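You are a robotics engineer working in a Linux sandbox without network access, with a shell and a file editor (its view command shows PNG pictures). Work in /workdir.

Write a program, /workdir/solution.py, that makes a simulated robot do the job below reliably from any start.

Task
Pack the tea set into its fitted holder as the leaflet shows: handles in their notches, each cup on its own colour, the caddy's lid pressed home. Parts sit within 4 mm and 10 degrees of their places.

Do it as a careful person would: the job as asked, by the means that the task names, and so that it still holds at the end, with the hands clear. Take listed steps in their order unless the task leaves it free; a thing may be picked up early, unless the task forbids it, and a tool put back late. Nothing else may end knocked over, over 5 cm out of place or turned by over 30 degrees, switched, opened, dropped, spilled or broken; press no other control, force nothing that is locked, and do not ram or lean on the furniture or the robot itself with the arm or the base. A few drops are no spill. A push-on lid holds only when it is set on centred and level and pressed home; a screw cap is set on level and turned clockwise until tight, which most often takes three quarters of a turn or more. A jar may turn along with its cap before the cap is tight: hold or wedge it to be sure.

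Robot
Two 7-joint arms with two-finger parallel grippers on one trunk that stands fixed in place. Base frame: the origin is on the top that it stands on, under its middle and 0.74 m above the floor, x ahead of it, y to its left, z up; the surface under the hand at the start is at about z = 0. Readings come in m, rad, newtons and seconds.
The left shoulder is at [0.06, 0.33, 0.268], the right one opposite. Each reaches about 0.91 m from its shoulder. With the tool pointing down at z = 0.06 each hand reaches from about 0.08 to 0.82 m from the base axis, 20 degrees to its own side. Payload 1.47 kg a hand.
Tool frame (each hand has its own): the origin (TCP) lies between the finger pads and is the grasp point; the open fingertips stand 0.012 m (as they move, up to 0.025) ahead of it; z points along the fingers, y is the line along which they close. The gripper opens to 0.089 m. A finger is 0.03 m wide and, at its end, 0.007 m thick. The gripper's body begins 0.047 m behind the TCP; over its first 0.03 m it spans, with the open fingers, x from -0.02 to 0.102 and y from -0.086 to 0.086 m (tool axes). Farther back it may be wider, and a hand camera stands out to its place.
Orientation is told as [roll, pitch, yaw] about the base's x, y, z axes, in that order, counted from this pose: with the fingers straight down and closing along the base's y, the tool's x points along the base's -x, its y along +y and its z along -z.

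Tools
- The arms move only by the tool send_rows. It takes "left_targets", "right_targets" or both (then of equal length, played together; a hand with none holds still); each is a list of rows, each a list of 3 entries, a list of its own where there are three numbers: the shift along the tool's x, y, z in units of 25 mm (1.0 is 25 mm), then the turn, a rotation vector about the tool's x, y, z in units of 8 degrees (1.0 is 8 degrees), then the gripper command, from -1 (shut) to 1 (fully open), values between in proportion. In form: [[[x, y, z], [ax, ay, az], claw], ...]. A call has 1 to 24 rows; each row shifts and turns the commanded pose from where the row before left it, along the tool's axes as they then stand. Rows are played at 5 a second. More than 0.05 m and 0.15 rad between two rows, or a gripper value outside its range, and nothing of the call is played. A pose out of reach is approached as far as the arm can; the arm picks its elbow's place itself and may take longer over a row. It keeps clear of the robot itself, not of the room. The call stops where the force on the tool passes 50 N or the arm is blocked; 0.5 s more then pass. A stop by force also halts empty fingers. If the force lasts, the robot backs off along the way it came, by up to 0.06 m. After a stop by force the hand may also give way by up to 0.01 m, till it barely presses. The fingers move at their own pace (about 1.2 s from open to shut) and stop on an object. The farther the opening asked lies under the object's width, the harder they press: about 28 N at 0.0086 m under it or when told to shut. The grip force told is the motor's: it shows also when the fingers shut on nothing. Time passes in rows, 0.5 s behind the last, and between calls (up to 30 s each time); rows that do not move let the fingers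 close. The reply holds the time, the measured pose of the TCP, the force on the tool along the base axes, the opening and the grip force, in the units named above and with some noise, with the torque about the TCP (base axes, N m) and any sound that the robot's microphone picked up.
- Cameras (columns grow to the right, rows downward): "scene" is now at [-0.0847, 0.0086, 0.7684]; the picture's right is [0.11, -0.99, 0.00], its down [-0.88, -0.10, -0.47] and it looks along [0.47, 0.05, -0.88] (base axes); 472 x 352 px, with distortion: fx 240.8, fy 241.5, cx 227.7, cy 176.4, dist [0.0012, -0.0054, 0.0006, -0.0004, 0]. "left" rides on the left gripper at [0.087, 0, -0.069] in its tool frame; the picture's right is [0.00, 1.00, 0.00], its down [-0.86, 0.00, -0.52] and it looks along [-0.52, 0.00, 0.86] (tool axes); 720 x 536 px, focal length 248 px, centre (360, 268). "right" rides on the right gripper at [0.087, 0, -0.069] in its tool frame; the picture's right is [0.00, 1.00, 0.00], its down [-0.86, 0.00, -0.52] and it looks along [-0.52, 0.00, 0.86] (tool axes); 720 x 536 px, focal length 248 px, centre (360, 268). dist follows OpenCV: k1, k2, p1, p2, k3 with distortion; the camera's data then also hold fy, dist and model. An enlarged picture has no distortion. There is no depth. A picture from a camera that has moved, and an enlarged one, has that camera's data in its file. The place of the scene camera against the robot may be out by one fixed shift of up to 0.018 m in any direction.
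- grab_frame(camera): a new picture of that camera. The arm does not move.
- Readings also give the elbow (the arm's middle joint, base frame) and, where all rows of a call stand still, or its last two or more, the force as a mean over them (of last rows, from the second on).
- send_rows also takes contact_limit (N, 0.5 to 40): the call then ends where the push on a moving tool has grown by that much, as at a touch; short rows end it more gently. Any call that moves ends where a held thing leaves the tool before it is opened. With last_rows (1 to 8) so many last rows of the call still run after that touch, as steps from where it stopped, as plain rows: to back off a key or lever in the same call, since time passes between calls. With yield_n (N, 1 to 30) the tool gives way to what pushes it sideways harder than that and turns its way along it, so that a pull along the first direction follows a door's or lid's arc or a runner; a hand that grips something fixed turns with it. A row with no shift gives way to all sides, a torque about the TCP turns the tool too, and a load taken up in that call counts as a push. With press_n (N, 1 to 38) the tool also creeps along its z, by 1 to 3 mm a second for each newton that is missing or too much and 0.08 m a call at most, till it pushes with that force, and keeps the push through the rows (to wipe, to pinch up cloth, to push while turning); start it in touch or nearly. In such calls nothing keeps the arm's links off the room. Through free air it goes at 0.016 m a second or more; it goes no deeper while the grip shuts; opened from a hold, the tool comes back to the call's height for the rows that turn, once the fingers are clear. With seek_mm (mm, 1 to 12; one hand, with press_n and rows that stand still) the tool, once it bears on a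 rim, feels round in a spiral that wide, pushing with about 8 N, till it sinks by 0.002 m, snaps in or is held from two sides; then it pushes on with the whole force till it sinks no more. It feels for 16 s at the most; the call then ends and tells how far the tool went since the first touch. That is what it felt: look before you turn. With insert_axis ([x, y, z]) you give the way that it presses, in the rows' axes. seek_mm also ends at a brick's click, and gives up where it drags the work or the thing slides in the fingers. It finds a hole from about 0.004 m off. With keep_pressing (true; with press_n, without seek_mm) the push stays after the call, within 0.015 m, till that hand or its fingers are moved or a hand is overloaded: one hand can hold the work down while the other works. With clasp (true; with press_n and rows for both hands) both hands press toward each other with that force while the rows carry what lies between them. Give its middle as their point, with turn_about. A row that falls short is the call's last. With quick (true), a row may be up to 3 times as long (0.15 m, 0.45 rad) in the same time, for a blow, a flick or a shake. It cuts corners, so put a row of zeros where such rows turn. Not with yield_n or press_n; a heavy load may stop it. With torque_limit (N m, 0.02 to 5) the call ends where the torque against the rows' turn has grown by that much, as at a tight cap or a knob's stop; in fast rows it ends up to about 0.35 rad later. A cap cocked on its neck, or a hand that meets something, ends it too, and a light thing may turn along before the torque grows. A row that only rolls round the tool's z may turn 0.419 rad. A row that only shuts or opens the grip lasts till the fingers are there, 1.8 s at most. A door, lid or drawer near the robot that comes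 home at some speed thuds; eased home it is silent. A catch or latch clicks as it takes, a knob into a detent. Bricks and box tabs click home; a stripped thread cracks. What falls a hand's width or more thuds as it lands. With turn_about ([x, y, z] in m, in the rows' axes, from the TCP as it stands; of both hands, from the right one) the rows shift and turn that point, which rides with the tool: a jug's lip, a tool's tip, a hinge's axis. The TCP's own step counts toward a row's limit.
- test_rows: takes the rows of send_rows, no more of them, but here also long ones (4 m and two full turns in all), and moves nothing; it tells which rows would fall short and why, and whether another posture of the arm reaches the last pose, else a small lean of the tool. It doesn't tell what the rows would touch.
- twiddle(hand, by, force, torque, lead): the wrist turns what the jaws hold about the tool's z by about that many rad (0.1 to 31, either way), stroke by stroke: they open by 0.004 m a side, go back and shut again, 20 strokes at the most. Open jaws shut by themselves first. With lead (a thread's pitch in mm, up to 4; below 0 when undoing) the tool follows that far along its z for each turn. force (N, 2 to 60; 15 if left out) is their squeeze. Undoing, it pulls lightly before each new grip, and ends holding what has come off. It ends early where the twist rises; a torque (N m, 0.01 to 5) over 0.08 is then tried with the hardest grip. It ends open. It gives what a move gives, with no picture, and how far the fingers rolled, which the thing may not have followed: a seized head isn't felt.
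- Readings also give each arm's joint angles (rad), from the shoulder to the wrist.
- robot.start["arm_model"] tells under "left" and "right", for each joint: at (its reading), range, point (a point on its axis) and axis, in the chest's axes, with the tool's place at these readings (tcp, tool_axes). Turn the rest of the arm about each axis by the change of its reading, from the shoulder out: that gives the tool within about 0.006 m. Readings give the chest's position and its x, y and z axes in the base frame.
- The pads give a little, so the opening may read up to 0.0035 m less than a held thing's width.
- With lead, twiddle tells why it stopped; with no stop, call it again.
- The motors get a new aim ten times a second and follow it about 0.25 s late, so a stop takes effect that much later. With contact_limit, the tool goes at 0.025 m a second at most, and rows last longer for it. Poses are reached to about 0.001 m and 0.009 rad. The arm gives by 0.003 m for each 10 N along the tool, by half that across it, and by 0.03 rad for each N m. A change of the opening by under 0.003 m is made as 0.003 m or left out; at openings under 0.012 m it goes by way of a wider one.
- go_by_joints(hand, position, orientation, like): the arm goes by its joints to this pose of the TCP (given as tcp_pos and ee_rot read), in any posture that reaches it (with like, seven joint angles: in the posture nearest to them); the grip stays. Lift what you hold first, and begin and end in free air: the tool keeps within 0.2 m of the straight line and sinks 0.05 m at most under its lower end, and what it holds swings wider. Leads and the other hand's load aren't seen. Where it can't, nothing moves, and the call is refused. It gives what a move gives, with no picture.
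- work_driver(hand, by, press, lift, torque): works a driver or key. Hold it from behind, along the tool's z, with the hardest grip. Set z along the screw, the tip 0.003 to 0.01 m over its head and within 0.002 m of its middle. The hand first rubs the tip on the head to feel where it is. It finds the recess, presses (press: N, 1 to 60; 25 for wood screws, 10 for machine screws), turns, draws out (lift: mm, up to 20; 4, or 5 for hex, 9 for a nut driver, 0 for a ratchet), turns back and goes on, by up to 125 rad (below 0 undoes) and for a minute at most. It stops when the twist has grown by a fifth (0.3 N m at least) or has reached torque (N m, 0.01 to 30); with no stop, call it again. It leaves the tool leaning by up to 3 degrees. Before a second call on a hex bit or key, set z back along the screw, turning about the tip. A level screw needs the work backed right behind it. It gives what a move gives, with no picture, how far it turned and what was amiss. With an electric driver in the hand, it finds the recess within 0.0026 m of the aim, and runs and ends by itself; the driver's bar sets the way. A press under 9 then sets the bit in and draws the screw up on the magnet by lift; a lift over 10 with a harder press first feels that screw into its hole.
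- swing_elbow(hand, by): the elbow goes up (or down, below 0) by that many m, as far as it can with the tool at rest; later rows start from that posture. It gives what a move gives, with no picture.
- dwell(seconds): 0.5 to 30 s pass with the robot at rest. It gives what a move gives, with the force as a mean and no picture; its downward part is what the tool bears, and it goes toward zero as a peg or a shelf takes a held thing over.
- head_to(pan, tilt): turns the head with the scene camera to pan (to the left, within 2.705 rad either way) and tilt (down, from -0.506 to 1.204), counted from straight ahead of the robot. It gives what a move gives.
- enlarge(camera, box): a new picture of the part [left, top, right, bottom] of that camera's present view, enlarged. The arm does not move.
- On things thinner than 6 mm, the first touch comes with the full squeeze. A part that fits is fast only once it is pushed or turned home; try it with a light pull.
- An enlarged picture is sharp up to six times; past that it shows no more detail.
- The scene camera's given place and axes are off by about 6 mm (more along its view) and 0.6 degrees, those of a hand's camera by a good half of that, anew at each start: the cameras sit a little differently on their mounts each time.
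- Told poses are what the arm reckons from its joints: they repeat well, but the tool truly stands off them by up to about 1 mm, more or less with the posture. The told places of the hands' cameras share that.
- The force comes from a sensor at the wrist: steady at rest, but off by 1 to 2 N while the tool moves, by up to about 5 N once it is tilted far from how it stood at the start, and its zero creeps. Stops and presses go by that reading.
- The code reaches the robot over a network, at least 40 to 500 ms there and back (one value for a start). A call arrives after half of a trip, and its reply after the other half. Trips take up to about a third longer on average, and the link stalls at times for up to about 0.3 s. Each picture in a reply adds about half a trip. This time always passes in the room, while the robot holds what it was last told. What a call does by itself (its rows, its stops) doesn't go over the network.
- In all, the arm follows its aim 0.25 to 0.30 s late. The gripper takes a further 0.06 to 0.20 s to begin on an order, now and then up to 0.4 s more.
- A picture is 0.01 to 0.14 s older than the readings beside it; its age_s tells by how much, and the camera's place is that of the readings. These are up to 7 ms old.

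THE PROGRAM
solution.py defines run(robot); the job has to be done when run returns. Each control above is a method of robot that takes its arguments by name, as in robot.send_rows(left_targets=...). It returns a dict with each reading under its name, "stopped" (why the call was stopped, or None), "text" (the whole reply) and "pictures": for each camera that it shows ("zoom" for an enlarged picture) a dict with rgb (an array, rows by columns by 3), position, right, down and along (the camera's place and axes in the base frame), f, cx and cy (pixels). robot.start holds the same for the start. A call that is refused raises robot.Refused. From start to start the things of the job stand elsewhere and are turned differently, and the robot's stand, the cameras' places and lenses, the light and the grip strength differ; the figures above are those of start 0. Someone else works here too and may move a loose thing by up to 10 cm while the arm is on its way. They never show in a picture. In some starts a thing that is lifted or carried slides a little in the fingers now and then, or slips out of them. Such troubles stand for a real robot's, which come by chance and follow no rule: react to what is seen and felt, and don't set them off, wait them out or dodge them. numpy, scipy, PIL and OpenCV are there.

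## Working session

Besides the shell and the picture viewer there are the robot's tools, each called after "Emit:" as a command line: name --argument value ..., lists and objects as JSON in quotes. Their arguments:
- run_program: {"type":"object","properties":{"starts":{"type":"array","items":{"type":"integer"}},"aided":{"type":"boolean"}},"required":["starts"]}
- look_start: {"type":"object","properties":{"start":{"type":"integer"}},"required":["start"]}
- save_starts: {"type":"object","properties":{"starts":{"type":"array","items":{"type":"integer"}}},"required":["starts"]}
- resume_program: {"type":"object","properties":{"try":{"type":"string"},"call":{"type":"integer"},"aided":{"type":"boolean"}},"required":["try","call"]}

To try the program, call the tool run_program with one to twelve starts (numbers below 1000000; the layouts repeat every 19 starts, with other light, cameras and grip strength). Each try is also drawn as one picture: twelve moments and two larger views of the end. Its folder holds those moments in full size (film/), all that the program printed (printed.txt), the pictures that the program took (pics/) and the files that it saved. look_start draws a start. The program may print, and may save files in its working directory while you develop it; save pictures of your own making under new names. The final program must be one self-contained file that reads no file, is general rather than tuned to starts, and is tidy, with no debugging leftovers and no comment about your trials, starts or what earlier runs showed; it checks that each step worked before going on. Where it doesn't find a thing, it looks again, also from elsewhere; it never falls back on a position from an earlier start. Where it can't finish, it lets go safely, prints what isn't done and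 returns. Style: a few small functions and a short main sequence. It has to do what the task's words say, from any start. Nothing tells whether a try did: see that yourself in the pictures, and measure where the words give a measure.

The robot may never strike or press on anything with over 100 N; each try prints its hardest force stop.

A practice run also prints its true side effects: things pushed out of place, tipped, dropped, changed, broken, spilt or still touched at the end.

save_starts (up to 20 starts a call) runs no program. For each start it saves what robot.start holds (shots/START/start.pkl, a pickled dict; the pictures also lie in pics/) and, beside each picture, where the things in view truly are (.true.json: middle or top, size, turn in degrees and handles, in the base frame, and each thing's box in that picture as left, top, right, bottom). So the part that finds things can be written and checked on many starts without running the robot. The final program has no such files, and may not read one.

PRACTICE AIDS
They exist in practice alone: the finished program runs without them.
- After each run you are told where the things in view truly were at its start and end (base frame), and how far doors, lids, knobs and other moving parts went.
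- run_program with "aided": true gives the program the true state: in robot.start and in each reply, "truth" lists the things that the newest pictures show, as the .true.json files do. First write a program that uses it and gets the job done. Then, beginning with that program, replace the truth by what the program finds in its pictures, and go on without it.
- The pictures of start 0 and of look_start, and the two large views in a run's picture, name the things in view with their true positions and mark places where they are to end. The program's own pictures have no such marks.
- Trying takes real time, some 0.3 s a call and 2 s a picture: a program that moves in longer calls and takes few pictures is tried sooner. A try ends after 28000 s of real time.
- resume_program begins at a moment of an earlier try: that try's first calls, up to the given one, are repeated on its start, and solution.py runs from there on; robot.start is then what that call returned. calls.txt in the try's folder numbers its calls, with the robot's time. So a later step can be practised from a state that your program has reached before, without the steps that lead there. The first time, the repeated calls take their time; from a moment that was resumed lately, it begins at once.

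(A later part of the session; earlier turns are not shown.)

```bash
cd /workdir && sed -n 1,420p solution.py
```

```text
"""Pack the tea set into its fitted holder.

The hand cameras find the things by matching their outlines to the edges in the pictures. Each part is then
gripped where fingers and arm have room, measured again in the hand and lowered into its seat, in the leaflet's
order. Lengths are in metres, except in the tables of shapes, which are in millimetres.
"""
from contextlib import suppress
from copy import copy
from dataclasses import dataclass, replace
from functools import cached_property, partial
from itertools import cycle

import cv2
import numpy as np
from numpy.linalg import inv, norm
from scipy.ndimage import maximum_filter1d
from scipy.optimize import linear_sum_assignment
from scipy.spatial import ConvexHull
from scipy.spatial.transform import Rotation

MM, DEG = 0.001, np.pi / 180
TABLE_TOP, BOARD_TOP, HOLDER_TOP = 0, 6 * MM, 34 * MM
TOPPLED = 30 * DEG


# ---------------------------------------------------------------- poses

def frame(position=(0, 0, 0), roll=0, pitch=0, yaw=0):
    pose = np.eye(4)
    pose[:3, :3] = Rotation.from_euler('xyz', [roll, pitch, yaw]).as_matrix()
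    pose[:3, 3] = position
    return pose


def apply(pose, points):
    return points @ pose[:3, :3].T + pose[:3, 3]


def raised(pose, height):
    return frame((0, 0, height)) @ pose


def nudged(pose, step, pivot=(0, 0, 0)):
    """The pose shifted by step[:3] and turned by the rotation vector step[3:] about a point of its own."""
    moved = np.eye(4)
    moved[:3, :3] = Rotation.from_rotvec(step[3:]).as_matrix() @ pose[:3, :3]
    moved[:3, 3] = apply(pose, pivot) + step[:3] - moved[:3, :3] @ pivot
    return moved


def turn_of(pose):
    return Rotation.from_matrix(pose[:3, :3]).as_rotvec()


def tilt_of(pose):
    return np.arccos(np.clip(pose[2, 2], -1, 1))


def apart(a, b):
    return norm(a[:3, 3] - b[:3, 3])


def unit(vectors):
    return vectors / norm(vectors, axis=-1, keepdims=True)


def circle(count):
    return np.arange(count) * 2 * np.pi / count


# ---------------------------------------------------------------- shapes

def ring(radius, z, x=0, y=0, count=48):
    return np.c_[x + radius * np.cos(circle(count)), y + radius * np.sin(circle(count)), np.full(count, z)] * MM


def lathe(*profile):
    """A round solid whose profile is given as radius and z."""
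    return np.vstack([ring(radius, z) for radius, z in profile])


def polygon(corners, z):
    return np.array([(x, y, z) for x, y in corners]) * MM


def rectangle(x0, x1, y0, y1, z):
    return polygon([(x0, y0), (x1, y0), (x1, y1), (x0, y1)], z)


def block(x0, x1, y0, y1, z0, z1):
    return np.vstack([rectangle(x0, x1, y0, y1, z0), rectangle(x0, x1, y0, y1, z1)])


def tube(*knots):
    """Solids along a bent line through the knots, each given as x, z and radius."""
    ball = np.vstack([ring(np.cos(b), np.sin(b), count=12) for b in np.linspace(-1.3, 1.3, 7)])
    balls = [ball * radius + np.array([x, 0, z]) * MM for x, z, radius in knots]
    return [np.vstack(pair) for pair in zip(balls, balls[1:])]


@dataclass(eq=False)
class Shape:
    """Convex solids and rims, with the origin in the middle of the foot and any handle toward +x."""
    solids: list
    rims: list
    round_to: float = np.inf    # the radius within which it looks the same however it is turned

    @property
    def keyed(self):
        return self.round_to < np.inf

    def beyond_round(self, pose, points):
        return norm(apply(inv(pose), points)[:, :2], axis=1) > self.round_to * MM

    def lowest(self, pose):
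        return apply(pose, np.vstack(self.solids))[:, 2].min()

    @cached_property
    def faces(self):
        return [np.unique(ConvexHull(solid).equations.round(6), axis=0) for solid in self.solids]

    @cached_property
    def surface(self):
        points = []
        for solid in self.solids:
            for a, b, c in solid[ConvexHull(solid).simplices]:
                count = int(max(norm(b - a), norm(c - b), norm(a - c)) / (4 * MM)) + 1
                u, v = np.array(np.triu_indices(count + 1))[..., None] / count
                points.append(u * a + (v - u) * b + (1 - v) * c)
        points = np.vstack(points)
        return points[np.unique(np.round(points / (3 * MM)), axis=0, return_index=True)[1]]

    @cached_property
    def middle(self):
        return self.surface.mean(0)


POT_WELL, PITCHER_WELL, CADDY_WELL = (47.9, 81.4), (47.9, -22), (47.9, -103)
CUP_WELLS = [(-26, y) for y in (96, 32, -32, -96)]
HOLDER = Shape([block(-95, 95, -140, 140, -28, 0)],
               [rectangle(-95, 95, -140, 140, 0), rectangle(-83, -64, -66.9, 66.9, 0),
                ring(29.7, 0, *POT_WELL), ring(27.9, 0, *PITCHER_WELL), ring(22.8, 0, *CADDY_WELL),
                *(ring(20.5, 0, *well) for well in CUP_WELLS)], 0)
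LEAFLET = Shape([apply(frame(pitch=-62 * DEG), block(0, 298, -210, 210, 0, 2))], [], 0)
TEAPOT = Shape([lathe((23.6, 0), (27.4, 4), (28.4, 12), (28.6, 24), (28.4, 36), (25.9, 46), (24, 51)),
                *tube((-30, 24.2, 5.5), (-38.8, 31, 5.3), (-44.3, 43, 4.2)),
                *tube(*[(x, z, 3.36) for x, z in [(27, 40.5), (41.2, 42.3), (46.4, 38.9), (48.2, 33), (48.2, 20),
                                                  (45.7, 13), (40, 10.1), (27, 9.4)]])],
               [ring(20, 51.6)], 30)
PITCHER = Shape([lathe((21.2, 0), (25.2, 5), (26.2, 25), (26.1, 58)),
                 np.vstack([block(24, 43.5, -3.3, 3.3, 13, 41), block(24, 38, -3.3, 3.3, 7.5, 46.2)]),
                 np.array([(-24, 8.8, 58), (-24, -8.8, 58), (-34.1, 0, 58), (-25, 0, 42)]) * MM],
                [ring(26.1, 58), ring(23, 58), polygon([(-24.5, 8.4), (-34.1, 0), (-24.5, -8.4)], 58)], 27)
INFUSER = Shape([lathe((24.1, 31.6), (24.1, 34.9)), lathe((16.4, 0), (18.3, 31))], [ring(24.1, 34.9), ring(16.7, 34.5)])
SIEVE = Shape([lathe((27.7, 13.7), (27.7, 16.7)), lathe((18, 0), (20, 13))], [ring(27.7, 16.7), ring(19.2, 16.4)])
POT_LID = Shape([lathe((23, 7.2), (23, 9.3)), lathe((6.8, 14), (7.8, 24.9), (5.1, 28)), lathe((14, 0), (15, 7.2))],
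                [ring(23, 9.3), ring(7.8, 24.9), ring(5.1, 28)])
CADDY = Shape([lathe((20.7, 0), (20.7, 56))], [ring(20.7, 56), ring(19.9, 56)])
CADDY_LID = Shape([lathe((23.8, 0), (23.7, 14), (23.1, 15.2))], [ring(23.7, 14), ring(23.1, 15.2)])
PRESSED_HOME = 11.2     # how far the caddy's lid reaches down over it once it has snapped on
CUP = Shape([lathe((14.1, 0), (17.6, 3.8), (20.5, 35.8))], [ring(20.5, 35.8), ring(17.7, 35.8)])
TONG_ARMS = [[(-65, 0), (-65, 3.8 * s), (65, 7.9 * s), (65, 6.1 * s), (-40.6, 0)] for s in (1, -1)]
TONGS = Shape([np.vstack([polygon(arm, 0), polygon(arm, 14.4)]) for arm in TONG_ARMS],
              [polygon(arm, 14.4) for arm in TONG_ARMS], 0)

# Tints: the logarithms of red, green and blue, less their mean and less the board's tint.
CLAY = ((0.25, -0.12, -0.13), (0.1, -0.12, 0.02))
RED_AND_TEA = ((0.66, -0.33, -0.33), (0.45, -0.31, -0.14), (-0.19, 0.04, 0.14))
STEEL, WHITE = ((-0.2, -0.04, 0.24),), ((-0.19, -0.02, 0.21),)
GOLD, BAMBOO = ((0.23, 0.19, -0.42),), ((0.05, 0.04, -0.09),)
CUP_TINTS = {'white': WHITE, 'green': ((-0.36, 0.13, 0.23),), 'blue': ((-0.42, -0.1, 0.52), (-0.8, -0.09, 0.89)),
             'yellow': ((0.21, 0.16, -0.38), (0.5, 0.38, -0.88))}


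@dataclass
class Hold:
    """Where the jaws take a part."""
    width: float            # between the finger pads
    height: float           # of the grip over the foot
    depth: float = 5        # of the fingertips past the grip
    spare: float = 13       # by which the jaws open wider on the way there


@dataclass(eq=False)
class Part:
    name: str
    shape: Shape
    tints: tuple
    usual: Hold
    sunk: float             # of the foot under the top of what it sits in
    gap: float = 0          # over the seat at release, where the fingertips would meet the seat's rim
    well: tuple = (0, 0)    # the seat's place on the holder
    base: 'Part' = None     # the part that it sits in, if not the holder
    brim: Hold = None       # where to take it once it has toppled, if not at the usual place
    pose: np.ndarray = None
    packed: bool = False
    attempts: int = 0
    leans: tuple = ()       # of the grips that were tried on it

    @property
    def toppled(self):
        return tilt_of(self.pose) > TOPPLED

    @property
    def hold(self):
        return replace(self.brim or self.usual, depth=5, spare=24) if self.toppled else self.usual


def tea_set():
    """The parts, in the leaflet's order."""
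    teapot = Part('teapot', TEAPOT, CLAY, Hold(57, 30, 10), 14, well=POT_WELL)
    pitcher = Part('pitcher', PITCHER, WHITE, Hold(52.4, 42, 14), 14, well=PITCHER_WELL)
    infuser = Part('infuser', INFUSER, STEEL, Hold(48.2, 33.2, 4.5), 31.6, gap=3, base=teapot)
    sieve = Part('sieve', SIEVE, STEEL, Hold(55.4, 15.2, 4.5), 13.7, gap=2, base=pitcher)
    pot_lid = Part('teapot lid', POT_LID, CLAY, Hold(15.8, 24.5, 7), 7, base=infuser, brim=Hold(46, 8.3))
    caddy = Part('caddy', CADDY, RED_AND_TEA, Hold(41.4, 44, 14), 14, well=CADDY_WELL)
    caddy_lid = Part('caddy lid', CADDY_LID, GOLD, Hold(47.4, 11.5, 5), 9.5, base=caddy)
    cups = [Part(colour + ' cup', CUP, tints, Hold(40.6, 34, 12), 14) for colour, tints in CUP_TINTS.items()]
    tongs = Part('tongs', TONGS, BAMBOO, Hold(12.6, 12.5, 4.5), 5.5, well=(-73.5, 0))
    return [teapot, pitcher, infuser, sieve, pot_lid, caddy, caddy_lid, *cups, tongs]


# ---------------------------------------------------------------- seeing

SEEN = 0.3      # the least score of a thing that is there


def camera_pose(picture):
    pose = frame(picture['position'])
    pose[:3, :3] = Rotation.from_matrix(np.c_[picture['right'], picture['down'], picture['along']]).as_matrix()
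    return pose


class View:
    """A hand camera's picture. Blinds are solids that hide what lies behind them."""

    def __init__(self, picture, hand, blinds=()):
        self.hand = hand
        self.told = camera_pose(picture)
        focal = picture['f']
        self.lens = np.array([[focal, 0, picture['cx'] - 0.5, 0], [0, focal, picture['cy'] - 0.5, 0], [0, 0, 1, 0]])
        rgb = np.asarray(picture['rgb'], np.float32) / 255
        logs = np.log(cv2.GaussianBlur(rgb, (0, 0), 1.5) + 0.02)
        self.image, self.tint = cv2.GaussianBlur(np.sqrt(rgb), (0, 0), 0.8), logs - logs.mean(2, keepdims=True)
        self.clear = np.pad(np.ones(np.array(rgb.shape[:2]) - 8, np.float32), 4)
        self.floor, self.grains, self.likenesses = -1, {}, {}
        self.hide(blinds)

    @property
    def camera(self):
        return self.told @ self.hand.mount

    def hide(self, blinds):
        for solid in blinds:
            if apply(inv(self.camera), solid)[:, 2].min() > 0.005:
                hull = cv2.convexHull(self.pixels(solid)).astype(np.int32)
                cv2.fillConvexPoly(self.clear, hull, 0)
                cv2.polylines(self.clear, [hull], True, 0, 5)

    def without(self, blinds=(), floor=-1):
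        """The same view with more hidden: what lies behind the blinds or lower than the floor."""
        view = copy(self)
        view.clear, view.floor, view.grains = self.clear.copy(), floor, {}
        view.hide(blinds)
        return view

    def without_lines(self):
        """The same view with its long straight edges hidden, which no round part has."""
        edges, view = np.uint8(norm(self.grain(1.2)[..., :2], axis=2) > 0.6), self.without()
        lines = cv2.HoughLinesP(edges, 1, DEG / 4, 100, minLineLength=130, maxLineGap=1)
        if lines is not None:
            cv2.polylines(view.clear, lines.reshape(-1, 2, 2), False, 0, 7)
        return view

    def pixels(self, points):
        flat = np.asarray(points, np.float32).reshape(-1, 1, 3)
        return cv2.perspectiveTransform(flat, self.lens @ inv(self.camera)).reshape(*points.shape[:-1], 2)

    def sample(self, layer, points):
        """The layer's values at a two-dimensional array of points; zero outside the picture."""
        return cv2.remap(layer, self.pixels(points), None, cv2.INTER_LINEAR)

    def sees(self, points):
        return (self.sample(self.clear, points[None])[0] > 0.99) & (points[:, 2] > self.floor)

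    def grain(self, blur):
        """For each pixel: how clearly an edge runs there, as cosine and sine of twice its angle, and if it is seen."""
        if blur not in self.grains:
            dx, dy = (cv2.Sobel(self.image, cv2.CV_32F, *order) / 4 for order in ((1, 0), (0, 1)))
            xx, yy, xy = (dx * dx).sum(2), (dy * dy).sum(2), (dx * dy).sum(2)
            grain = cv2.GaussianBlur(np.dstack([yy - xx, -2 * xy]) / (xx + yy + 0.04 ** 2)[..., None], (0, 0), blur)
            self.grains[blur] = np.dstack([grain, np.ones_like(xx)]) * self.clear[..., None]
        return self.grains[blur]

    def likeness(self, tints):
        """For each pixel, from 0 to 1: how much it looks like one of the tints."""
        if tints not in self.likenesses:
            seen = self.tint - self.hand.board_tint
            near = [norm(seen - tint, axis=2) / (0.07 + 0.17 * norm(tint)) for tint in tints]
            self.likenesses = {tints: np.float32(1 / (1 + np.min(near, axis=0) ** 4))}
        return self.likenesses[tints]


def gather(views, layer_of, points):
    """The values of each view's layer at those of the points that it sees."""
    return np.concatenate([view.sample(layer_of(view), points[None])[0][view.sees(points)] for view in views])


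def along(loop, step):
    """Evenly spaced points on a closed line, and its direction at them."""
    sides = np.roll(loop, -1, 0) - loop
    ends = np.r_[0, np.cumsum(norm(sides, axis=1))]
    places = np.arange(step / 2, ends[-1], step)
    side = np.searchsorted(ends, places) - 1
    directions = sides[side] / np.diff(ends)[side, None]
    return loop[side] + directions * (places - ends[side])[:, None], directions


def outline(shape, pose, view, step=2 * MM):
    """Points and directions of the edges that the shape shows in the view: its rims and its silhouettes."""
    loops = [solid[cv2.convexHull(view.pixels(apply(pose, solid)), returnPoints=False)[:, 0]] for solid in shape.solids]
    points, directions = (np.vstack(column) for column in zip(*(along(loop, step) for loop in shape.rims + loops)))
    eye, shown = apply(inv(pose), view.camera[:3, 3]), np.ones(len(points), bool)
    for loop, faces in zip(loops, shape.faces):
        front = faces[faces[:, :3] @ eye + faces[:, 3] > 0]
        sides = np.cross(loop - eye, np.roll(loop, -1, 0) - eye)
        shown &= (points @ front[:, :3].T + front[:, 3] > -0.6 * MM).any(1) | ((points - eye) @ sides.T < 0).any(1)
    return apply(pose, points[shown]), directions[shown] @ pose[:3, :3].T


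def support(view, points, directions, shifts, blur=1.2):
    """For each shift of an outline: how well its points lie on edges that run its way, and how many are seen."""
    run = view.pixels(points + MM * directions) - view.pixels(points)
    angle = 2 * np.arctan2(run[:, 1], run[:, 0])
    shifted = np.tile(np.float32(shifts), len(points)) + np.float32(points).ravel()
    grain = view.sample(view.grain(blur), shifted.reshape(len(shifts), -1, 3))
    return grain[..., 0] @ np.cos(angle) + grain[..., 1] @ np.sin(angle), grain[..., 2].sum(1)


def evidence(shape, pose, views, keys_only=False):
    """The support for the outline, or for its handle and spout alone, and the number of points seen."""
    total = np.zeros(2)
    for view in views:
        points, directions = outline(shape, pose, view)
        seen = view.sees(points) & (shape.beyond_round(pose, points) if keys_only else True)
        if seen.any():
            total += np.ravel(support(view, points[seen], directions[seen], np.zeros((1, 3))))
    return total


def edge_offsets(shape, pose, view, reach):
    """The outline's visible points, their normals, how far along these an edge lies, and how sure that is."""
    points, directions = outline(shape, pose, view)
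    seen = view.sees(points)
    points, directions = points[seen], directions[seen]
    normals = unit(np.cross(points - view.camera[:3, 3], directions))
    if not seen.any():
        return points, normals, np.zeros(0), np.zeros(0)
    step = apart(pose, view.camera) / view.lens[0, 0] / 2
    reach = max(reach, 2 * step)
    count = int(3 * reach / step) + 3
    places = np.arange(-count, count + 1) * step
    across = points[:, None] + places[:, None] * normals[:, None]
    profile = sum(view.sample(view.image, across + shift * MM * directions[:, None]) for shift in (-0.6, 0, 0.6)) / 3
    slope = norm(profile[:, 2:] - profile[:, :-2], axis=2)
    before, here, after = slope[:, :-2], slope[:, 1:-1], slope[:, 2:]
    peak = (here > after) & (here >= before)
    offsets = places[2:-2] + peak * step * (after - before) / np.maximum(4 * here - 2 * after - 2 * before, 1e-9)
    weights = peak * here ** 2 / (here ** 2 + 0.025 ** 2) * np.exp(-0.5 * (offsets / reach) ** 2)
    total = weights.sum(1)
    return points, normals, (weights * offsets).sum(1) / (total + 1e-9), total / (total + 0.15)


def least_step(rows, trust, gone):
    """The step that best meets the rows of slopes, offsets and weights, where trust holds back what has gone so far."""
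    slopes, offsets, weights = map(np.concatenate, zip(*rows))
    weighted = slopes.T * weights
    return np.linalg.solve(weighted @ slopes + np.diag(trust), weighted @ offsets - trust * gone)


# How much a fit trusts the pose that it starts from: in x, y, z, and in the turns about them.
FREE = np.array([0.1, 0.1, 0.1, 1e-4, 1e-4, 1e-4])
STANDING = np.array([0.1, 0.1, 100, 1e-4, 1e-4, 1e-4])
HELD = np.array([5, 5, 5, 1e-3, 1e-3, 1e-3])
UPRIGHT = np.array([0.1, 0.1, 0.1, 1e9, 1e9, 1e-4])
LEVEL = np.array([0.1, 0.1, 1e9, 1e9, 1e9, 1e-4])
MOUNT = np.array([0.3, 0.3, 0.3, 0.1, 0.1, 0.1])
REACHES = np.array([4, 4, 3, 2.5, 2, 1.5, 1.5, 1, 1, 0.7, 0.5, 0.4, 0.4]) * MM
WIDELY, NEARBY, CLOSELY = REACHES, REACHES[3:], REACHES[7:]


def fit(shape, pose, views, trust=FREE, reaches=NEARBY):
    """Draw the pose onto the edges in the views. Gives the pose and the share of its outline that lies on edges."""
    gone = np.zeros(6)
    for reach in reaches:
        rows = []
        for view in views:
            points, normals, offsets, weights = edge_offsets(shape, pose, view, reach)
            levers, axis = np.cross(points - pose[:3, 3], normals), pose[:3, 2]
            levers -= np.outer(levers @ axis * ~shape.beyond_round(pose, points), axis)
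            rows.append((np.c_[normals, levers], offsets, weights))
        step = least_step(rows, trust, gone)
        pose, gone = nudged(pose, step), gone + step
    hits, seen = evidence(shape, pose, views)
    return pose, hits / (seen + 10)


def by_score(found):
    return found[1]


def tea_on_top(pose, views):
    """The caddy's outline is the same both ways up, so its ends are told apart by colour: the bottom is red."""
    def red_on_top(trial):
        top = apply(trial, ring(10, 56))
        facing = [view for view in views if unit(view.camera[:3, 3] - top[0]) @ trial[:3, 2] > 0.2]
        return gather(facing, lambda view: view.tint - view.hand.board_tint, top).sum(0) @ (1, -1, 0) if facing else 0

    return min(pose, pose @ frame((0, 0, 56 * MM), roll=np.pi), key=red_on_top)
```

```bash
cd /workdir && sed -n 421,800p solution.py
```

```text
def match(part, guesses, views, trust):
    """Fit a part from each guess, favouring the first. Gives the best pose, scored by outline, colour and tilt."""
    fits = [fit(part.shape, guess, views, trust, reaches) for guess in guesses for reaches in (NEARBY, CLOSELY)]
    pose, score = fits[np.argmax([score + 0.06 * (k < 2) for k, (_, score) in enumerate(fits)])]
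    if part.shape is CADDY:
        pose = tea_on_top(pose, views)
    likeness = gather(views, lambda view: view.likeness(part.tints), apply(pose, part.shape.surface))
    return pose, score * min(1, 0.2 + 1.5 * likeness.sum() / (len(likeness) + 1)) * (1 - tilt_of(pose) / 30)


def settled(shape, pose):
    """The pose set down on the table, the board or the holder, if it is that near one of them."""
    drop = min(np.subtract((TABLE_TOP, BOARD_TOP, HOLDER_TOP), shape.lowest(pose)), key=abs)
    return raised(pose, drop) if abs(drop) < 4 * MM else pose


def match_resting(part, pose, views):
    """Match a part that rests on something near the pose, upright by preference."""
    top = (0, 0, part.usual.height * MM)
    tips = [np.cross(pose[:3, 2], (0, 0, 1))] * int(tilt_of(pose) < 20 * DEG) + [np.zeros(3)]
    guesses = [settled(part.shape, nudged(pose, np.r_[0, 0, 0, tip], top)) for tip in tips]
    pose = settled(part.shape, match(part, guesses, views, STANDING)[0])
    if len(views) > 1:      # one view alone may not show the handle
        pose = turned(part.shape, pose, views)
    level = part.shape.lowest(pose)
    other_level = [raised(pose, TABLE_TOP + BOARD_TOP - 2 * level)] if level < 2 * BOARD_TOP else []
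    return match(part, [pose, *other_level], views, STANDING)


def match_held(part, pose, view, tool):
    """Match a part that was gripped in the pose, and may have slid, swung or turned between the fingers since."""
    middle = part.shape.middle
    swings = [frame(-apply(pose, middle)) @ nudged(pose, np.r_[0, 0, 0, angle * tool[:3, 1]], middle)
              for angle in np.arange(-88, 89, 8) * DEG]
    spots = apply(pose, middle) + grid(-0.024, 0.025, -0.01, 0.035, 0, 2 * MM)[:, [0, 2, 1]] @ tool[:3, :3].T
    slid = [raised(pose, -slide * MM) for slide in (3, 6, 9, 15)]
    pose, _ = match(part, [pose, *slid, *search(part.shape, [view], spots, swings, 2, 1)], [view], HELD)
    pose, sight = turned(part.shape, pose, [view]), unit(apply(pose, middle) - view.camera[:3, 3])
    return match(part, [frame(sight * farther * MM) @ pose for farther in (0, -6, 6)], [view], HELD)


def search(shape, views, spots, turns, count, coarse):
    """Try the shape in every turn at every spot. Gives the best poses that differ in place or tilt, best first."""
    hits, seen = tally = np.zeros((2, len(turns), len(spots)))
    tiles = np.unique(np.round(spots[:, :2] / 0.16), axis=0, return_inverse=True)[1].ravel()
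    for tile in (np.flatnonzero(tiles == number) for number in range(tiles.max() + 1)):
        middle = spots[tile].mean(0)
        for view in (view for view in views if shape is LEAFLET or view.sees(spots[tile]).any()):
            for k, turn in enumerate(turns):
                lines = outline(shape, frame(middle) @ turn, view, 7 * MM * coarse)
                tally[:, k, tile] += support(view, *lines, spots[tile] - middle, 1.2 * coarse)
    score, axes, poses = hits / (seen + 0.1 * seen.max() + 1), np.array(turns)[:, :3, 2], []
    while len(poses) < count and score.max() > -1:
        k, best = np.unravel_index(score.argmax(), score.shape)
        poses.append(frame(spots[best]) @ turns[k])
        score[np.ix_(axes @ axes[k] > 0.6, norm(spots - spots[best], axis=1) < 15 * MM)] = -1
    return poses


def grid(x0, x1, y0, y1, z, step):
    x, y = np.meshgrid(np.arange(x0, x1, step), np.arange(y0, y1, step))
    return np.c_[x.ravel(), y.ravel(), np.full(x.size, z)]


def spins(count):
    return [frame(yaw=angle) for angle in circle(count)]


def lyings(shape, fallen):
    """Ways in which the shape may lie on the origin: about upright, or anyhow if it may have fallen."""
    if shape is TONGS:
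        tilts = (-20, -10, 10, 20) if fallen else (0,)
        turns = [spin @ frame(pitch=tilt * DEG) for tilt in tilts for spin in spins(90)]
    else:
        turns = [spin @ frame(pitch=tilt) @ spin.T for tilt in np.arange(0, 181 if fallen else 25, 12) * DEG
                 for spin in spins(int(26 * np.sin(tilt)) + 1)]
    points = [apply(turn, shape.surface) for turn in turns]
    return [frame(-np.r_[p[:, :2].mean(0), p[:, 2].min()]) @ turn for turn, p in zip(turns, points)]


def promising(part, views, spots, count=2500):
    """The spots at which the views show the part's colour, with edges round about."""
    middles = np.array_split(spots + (0, 0, part.shape.middle[2]), len(spots) // 30000 + 1)
    total = np.zeros((len(spots), 2))
    for view in views:
        edges = cv2.GaussianBlur(norm(view.grain(1.2)[..., :2], axis=2), (0, 0), 14)
        layer = np.dstack([edges * cv2.GaussianBlur(view.likeness(part.tints), (0, 0), 5) * view.clear, view.clear])
        total += np.vstack([view.sample(layer, points[None])[0] for points in middles])
    return spots[np.argsort(-total[:, 0] / (total[:, 1] + 0.3))[:count]]


def turned(shape, pose, views):
    """The pose turned about its own axis so that handle and spout, if there are any, lie best on edges."""
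    if shape not in (TEAPOT, PITCHER):
        return pose
    return max((pose @ spin for spin in spins(90)), key=lambda turn: evidence(shape, turn, views, True) @ (1, -0.1))


def sightings(part, views, spots):
    """Poses in which the part may be at the spots, each with its score, which favours a part that stands."""
    if part.attempts > 1 and part.shape is not TONGS:
        views = [view.without_lines() for view in views]
    shape, spots = part.shape, promising(part, views, spots)
    body = Shape(shape.solids[:1], shape.rims) if shape in (TEAPOT, PITCHER) else shape
    coarse = 1.5 if shape is TONGS else 1
    poses = search(body, views, spots, lyings(body, fallen=False), 4, coarse)
    if part.attempts > 1:
        poses += search(body, views, spots, lyings(body, fallen=True), 8, coarse)
    found = [match_resting(part, turned(shape, fit(body, pose, views)[0], views), views) for pose in poses]
    if body is not shape:   # which way the handle points is sure only once the body has been placed
        found = [match_resting(part, pose, views) for pose, score in found if score > SEEN]
    return [(pose, SEEN + (score - SEEN) * (0.6 if tilt_of(pose) > TOPPLED else 1)) for pose, score in found]


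def find_rigid(shape, views, spots, turns, trust):
    """The best pose of a large thing, and its score."""
    guesses = search(shape, views, spots, turns, 4, 2.5)
    return max((fit(shape, pose, views, trust, WIDELY) for pose in guesses), key=by_score)


def calibrate(hand, holder, views):
    """Fit the holder's pose and the small error of the camera's mount to views of one hand. Gives the holder's pose."""
    error = np.r_[hand.mount[:3, 3], turn_of(hand.mount)]
    for reach in np.repeat(NEARBY, 2):
        rows = []
        for view in views:
            points, normals, offsets, weights = edge_offsets(HOLDER, holder, view, reach)
            axes, eye = view.camera[:3, :3], view.camera[:3, 3]
            rows.append((np.c_[normals, np.cross(points - holder[:3, 3], normals),
                               -normals @ axes, -np.cross(points - eye, normals) @ axes], offsets, weights))
        step = least_step(rows, np.r_[LEVEL, MOUNT], np.r_[np.zeros(6), error])
        holder, error = nudged(holder, step[:6]), error + step[6:]
        hand.mount = nudged(np.eye(4), error)
    return holder


# ---------------------------------------------------------------- moving

DOWN = np.diag([-1.0, 1.0, -1.0, 1.0])
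WIDE = 89.4 * MM        # the jaws' full opening
TOUCH = 5               # newtons
ROOM = 1.5 * MM         # that the fingers need at the least
MARGIN = 22 * MM        # kept from all things on the way, which leaves room for a held part to slide
FARTHEST = 0.66         # that any part of a hand goes ahead: things hang on the wall behind the table
FAR_BOX, NEAR_BOX = [130, 0, 590, 342], [150, 140, 570, 453]    # the parts of a picture that are enlarged


class Setback(Exception):
    """A step didn't go as it should."""


def fingertip(width):
    """How far the fingertips stand ahead of the tool's origin at this opening."""
    return np.sqrt(0.055 ** 2 - (width / 2 - 0.0089) ** 2) - 0.03


def fingers(width):
    half, tip = width / 2 / MM, fingertip(width) / MM
    return [block(-15, 15, side * half, side * (half + thick), tip - back, tip - front) for side in (1, -1)
            for front, back, thick in ((0, 10, 8), (10, 37, 14), (37, 55, 28), (55, 95, 50))]


def gripper(width):
    return fingers(width) + [block(-25, 25, -52, 52, -90, -45), block(-22, 102, -18, 18, -110, -55),
                             block(-50, 50, -55, 55, -260, -90)]


def clearance(boxes, tool, cloud, floor=BOARD_TOP):
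    """For each box in the tool's frame: its distance from the cloud's points and from the floor."""
    local = apply(inv(tool), cloud)
    local = local[(np.abs(local - (0.01, 0, -0.09)) < (0.13, 0.12, 0.22)).all(1)]
    outside = (np.maximum(np.maximum(box.min(0) - local, local - box.max(0)), 0) for box in boxes)
    return np.minimum([np.sqrt(np.einsum('ij,ij->i', out, out).min(initial=1)) for out in outside],
                      apply(tool, np.array(boxes))[..., 2].min(1) - floor)


def near_wall(tool):
    return apply(tool, np.vstack(gripper(0)))[:, 0].max() > FARTHEST


def lift_over(boxes, tool, cloud):
    """By how much the tool has to be raised for the boxes to keep the margin."""
    lifts = np.arange(0, 0.2, 5 * MM)
    return next((lift for lift in lifts if clearance(boxes, raised(tool, lift), cloud).min() > MARGIN), 0.2)


def backed(tool, distance):
    """The tool drawn back as nearly upward as it can be while a thing stays between its jaws."""
    return frame(distance * unit((0, 0, 1) - tool[2, 1] * tool[:3, 1])) @ tool


class Hand:
    """One arm with its jaws and its camera."""

    def __init__(self, robot, side):
        self.robot, self.side = robot, side
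        self.base = np.array(robot.start['arm_model'][side]['point'][0][:2])
        self.sign = np.sign(self.base[1])
        self.home = frame((0.32, 0.48 * self.sign, 0.33), yaw=np.pi) @ DOWN
        self.mount, self.board_tint = np.eye(4), None
        self.opening, self.heard = WIDE, ''
        self.gripped = self.held = None     # a part's pose in the tool's frame: as gripped, and as last seen
        self.note(robot.start)
        self.tool_from_camera = inv(camera_pose(robot.start['pictures'][side])) @ self.pose

    def note(self, reply):
        self.pose = frame(reply[self.side + '_tcp_pos'], *reply[self.side + '_ee_rot']) @ DOWN
        self.width = reply[self.side + '_grip_width']
        self.wound = abs(reply[self.side + '_joint angles'][2]) > 0.5
        self.heard += ''.join(line for line in reply['text'].splitlines() if line.startswith('heard'))
        return reply

    @property
    def holds(self):
        return self.opening == 0 and self.width > 4 * MM

    def polar(self, pose):
        """A tool pose as radius and bearing from the arm's base, height, roll, pitch, and the wrist's twist."""
        x, y = pose[:2, 3] - self.base
        roll, pitch, yaw = Rotation.from_matrix((pose @ DOWN)[:3, :3]).as_euler('xyz')
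        bearing = np.arctan2(y, x)
        return np.array([np.hypot(x, y), bearing, pose[2, 3], roll, pitch, (yaw - bearing) % (2 * np.pi) - np.pi])

    def unpolar(self, radius, bearing, z, roll, pitch, twist):
        x, y = self.base + radius * np.array([np.cos(bearing), np.sin(bearing)])
        return frame((x, y, z), roll, pitch, twist + bearing + np.pi) @ DOWN

    def strain(self, tool):
        """How near the tool pose is to the wrist's limits; infinite beyond them, or too near the wall."""
        twist, wrist_radius = abs(self.polar(tool)[5]), self.polar(tool @ frame((0, 0, -0.2)))[0]
        if tool[2, 2] > -0.45 or twist > 160 * DEG or wrist_radius < 0.14 or near_wall(tool):
            return np.inf
        return (twist / (150 * DEG)) ** 4 + max(0, 0.21 - wrist_radius) / 0.009 + abs(tool[2, 1])

    def way(self, start, goal, step, turn=0.14):
        """Poses from start to goal that go round the arm's base and keep the wrist within its range."""
        a, b = self.polar(start), self.polar(goal)
        radius, bearing, z, roll, pitch, twist = b - a
        length, angle = norm([radius, bearing * max(a[0], b[0]), z]), np.hypot(roll, pitch) + abs(twist + bearing)
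        return [self.unpolar(*point) for point in np.linspace(a, b, int(max(length / step, angle / turn)) + 2)[1:]]

    def targets(self, path):
        steps = [inv(a) @ b for a, b in zip([self.pose] + path, path)]
        claw = float(np.clip(2 * self.opening / WIDE - 1, -1, 1))
        return {self.side + '_targets': [[(step[:3, 3] / 0.025).tolist(), (turn_of(step) / (8 * DEG)).tolist(), claw]
                                         for step in steps]}

    def reaches(self, *goals):
        """Whether the arm can go through the goals, and keep off the wall on the way."""
        path = [self.pose]
        for goal in goals:
            path += self.way(path[-1], goal, 0.15, 0.8)
        if any(map(near_wall, path[1:])):
            return False
        return 'every row is in reach' in self.robot.test_rows(**self.targets(path[1:][:24]))['text']

    def play(self, path, **options):
        """Send the poses as rows. Gives the reason if a call was stopped."""
        rows = self.targets(path)[self.side + '_targets']
        for first in range(0, len(rows), 24):
            reply = self.note(self.robot.send_rows(**{self.side + '_targets': rows[first:first + 24]}, **options))
            if reply['stopped']:
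                return reply['stopped']
        return None

    def move(self, *goals, step=20 * MM):
        """Go through the goals, and make up for what is missing at the last."""
        for _ in range(3):
            path = [self.pose]
            for goal in goals:
                path += self.way(path[-1], goal, step)
            stopped = self.play(path[1:] + path[-1:])
            if stopped:
                raise Setback(stopped)
            if apart(self.pose, goals[-1]) < 3 * MM:
                return
            goals = goals[-1:]
        raise Setback('the arm fell short')

    def rise(self, height):
        self.play(self.way(self.pose, raised(self.pose, height), 10 * MM))

    def withdraw(self, height):
        """Go up to the height, and straighten the tool on the way."""
        radius, bearing, z, _, _, twist = self.polar(self.pose)
        self.play(self.way(self.pose, self.unpolar(radius, bearing, max(z, height), 0, 0, twist), 30 * MM))

    def feel(self, goal):
        """Go slowly to the goal, or till something is touched. Gives the distance that is left."""
        self.play(self.way(self.pose, goal, 4 * MM), contact_limit=TOUCH)
        return apart(self.pose, goal)

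    def travel(self, goal, cloud, load=None):
        """Go to the goal, over the things on the way, but no higher than that takes."""
        boxes = gripper(max(self.opening, self.width)) + ([] if load is None else [load])
        step = 30 * MM if load is None else 20 * MM
        path = [self.pose] + self.way(self.pose, goal, step)
        lifts = maximum_filter1d([lift_over(boxes, pose, cloud) for pose in path], 3)
        self.move(*map(raised, path, lifts), goal, step=step * 1.2)

    def grip(self, opening):
        self.opening = opening
        self.play([self.pose] * 2)

    def look(self, box):
        picture = self.robot.enlarge(camera=self.side, box=box)['pictures']['zoom']
        self.pose = camera_pose(picture) @ self.tool_from_camera
        return View(picture, self, [apply(self.pose, finger) for finger in fingers(self.width)])

    def unwind(self):
        """Go home by the joints, in the posture that leaves them all room to turn. That is safe only high up."""
        self.withdraw(self.home[2, 3])
        if self.pose[2, 3] > 0.22:
            with suppress(self.robot.Refused):
                self.note(self.robot.go_by_joints(hand=self.side, position=self.home[:3, 3].tolist(),
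                                                  orientation=[0, 0, np.pi], like=[-0.5, -0.5, 0, 2.2, 0, 1.4, -0.5]))


# ---------------------------------------------------------------- the job

ATTEMPTS = 11           # for each part
SLACK = 8 * MM          # by which the jaws open wider than a part to let it go

# Where to look: x, y and yaw of the left hand's views (the right hand's mirror them), and the areas to be searched.
SURVEY = [(0.37, 0.38, 180), (0.27, 0.33, 90), (0.42, 0.38, -90), (0.27, 0.16, -90), (0.29, 0.02, 0), (0.38, 0.02, 180)]
HOLDER_SPOTS = grid(0.2, 0.5, -0.25, 0.25, HOLDER_TOP, 7 * MM)
LEAFLET_SPOTS = grid(0.4, 0.7, -0.3, 0.3, TABLE_TOP, 7 * MM)


def grips(part):
    """Tool poses in the part's frame, by lean about the jaws' line, turn about the part's axis and shift along it."""
    hold, leans, turns, shifts, lengthwise = part.hold, range(-45, 46, 15), range(-90, 90, 15), [0], (0, 0, -1)
    if part.shape is TONGS:
        turns, shifts, lengthwise = [0], range(-30, 31, 10), (1, 0, 0)
    elif part.toppled:
        leans, shifts = range(-165, 181, 15), range(0, int(hold.height) - 3, 10)
    elif part.shape.keyed:
        turns = range(-45, 46, 15)
    back = frame((0, 0, hold.depth * MM - fingertip(hold.width * MM)))
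    spots = {shift: (np.multiply(shift, lengthwise) + (0, 0, hold.height)) * MM for shift in shifts}
    return {(lean, turn + half, shift): frame(spot, yaw=(turn + half) * DEG) @ DOWN @ frame(pitch=lean * DEG) @ back
            for lean in leans for turn in turns for half in (0, 180) for shift, spot in spots.items()}


def oddness(part, lean, turn, shift):
    """How far a grip is from the plainest. Teapot and pitcher have twelve flats, which hold better than their edges."""
    return (abs(lean) + abs(shift)) / 30 + part.shape.keyed * ((1 + np.cos(turn * DEG)) / 4 + (turn % 30 == 0) / 3)


def load_box(part, held):
    """The box round a held part, in the tool's frame."""
    points = apply(held, part.shape.surface)
    return block(*np.c_[points.min(0), points.max(0)].ravel() / MM)


class Job:
    """What is known of the things on the table, and the steps that pack them."""

    def __init__(self, robot):
        self.parts, self.hands = tea_set(), [Hand(robot, 'left'), Hand(robot, 'right')]
        self.hand, self.holder, self.leaflet = self.hands[1], None, None
        self.survey_heights = cycle((0.3, 0.24))

    # What stands where

    def where(self, part):
        """A packed part's pose is kept in the holder's frame, a loose part's in the robot's."""
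        return self.holder @ part.pose if part.packed else part.pose

    def seat(self, part):
        if part.base:
            rim = self.where(part.base) @ frame((0, 0, part.base.shape.rims[0][0, 2]))
            return frame(rim[:3, 3] - (0, 0, part.sunk * MM))
        return self.holder @ frame(np.r_[part.well, -part.sunk] * MM, yaw=-90 * DEG)

    def sits(self, part, pose):
        off = inv(self.seat(part)) @ pose
        return norm(off[:3, 3]) < 3.5 * MM and (norm(turn_of(off)) if part.shape.keyed else tilt_of(off)) < 8 * DEG
```

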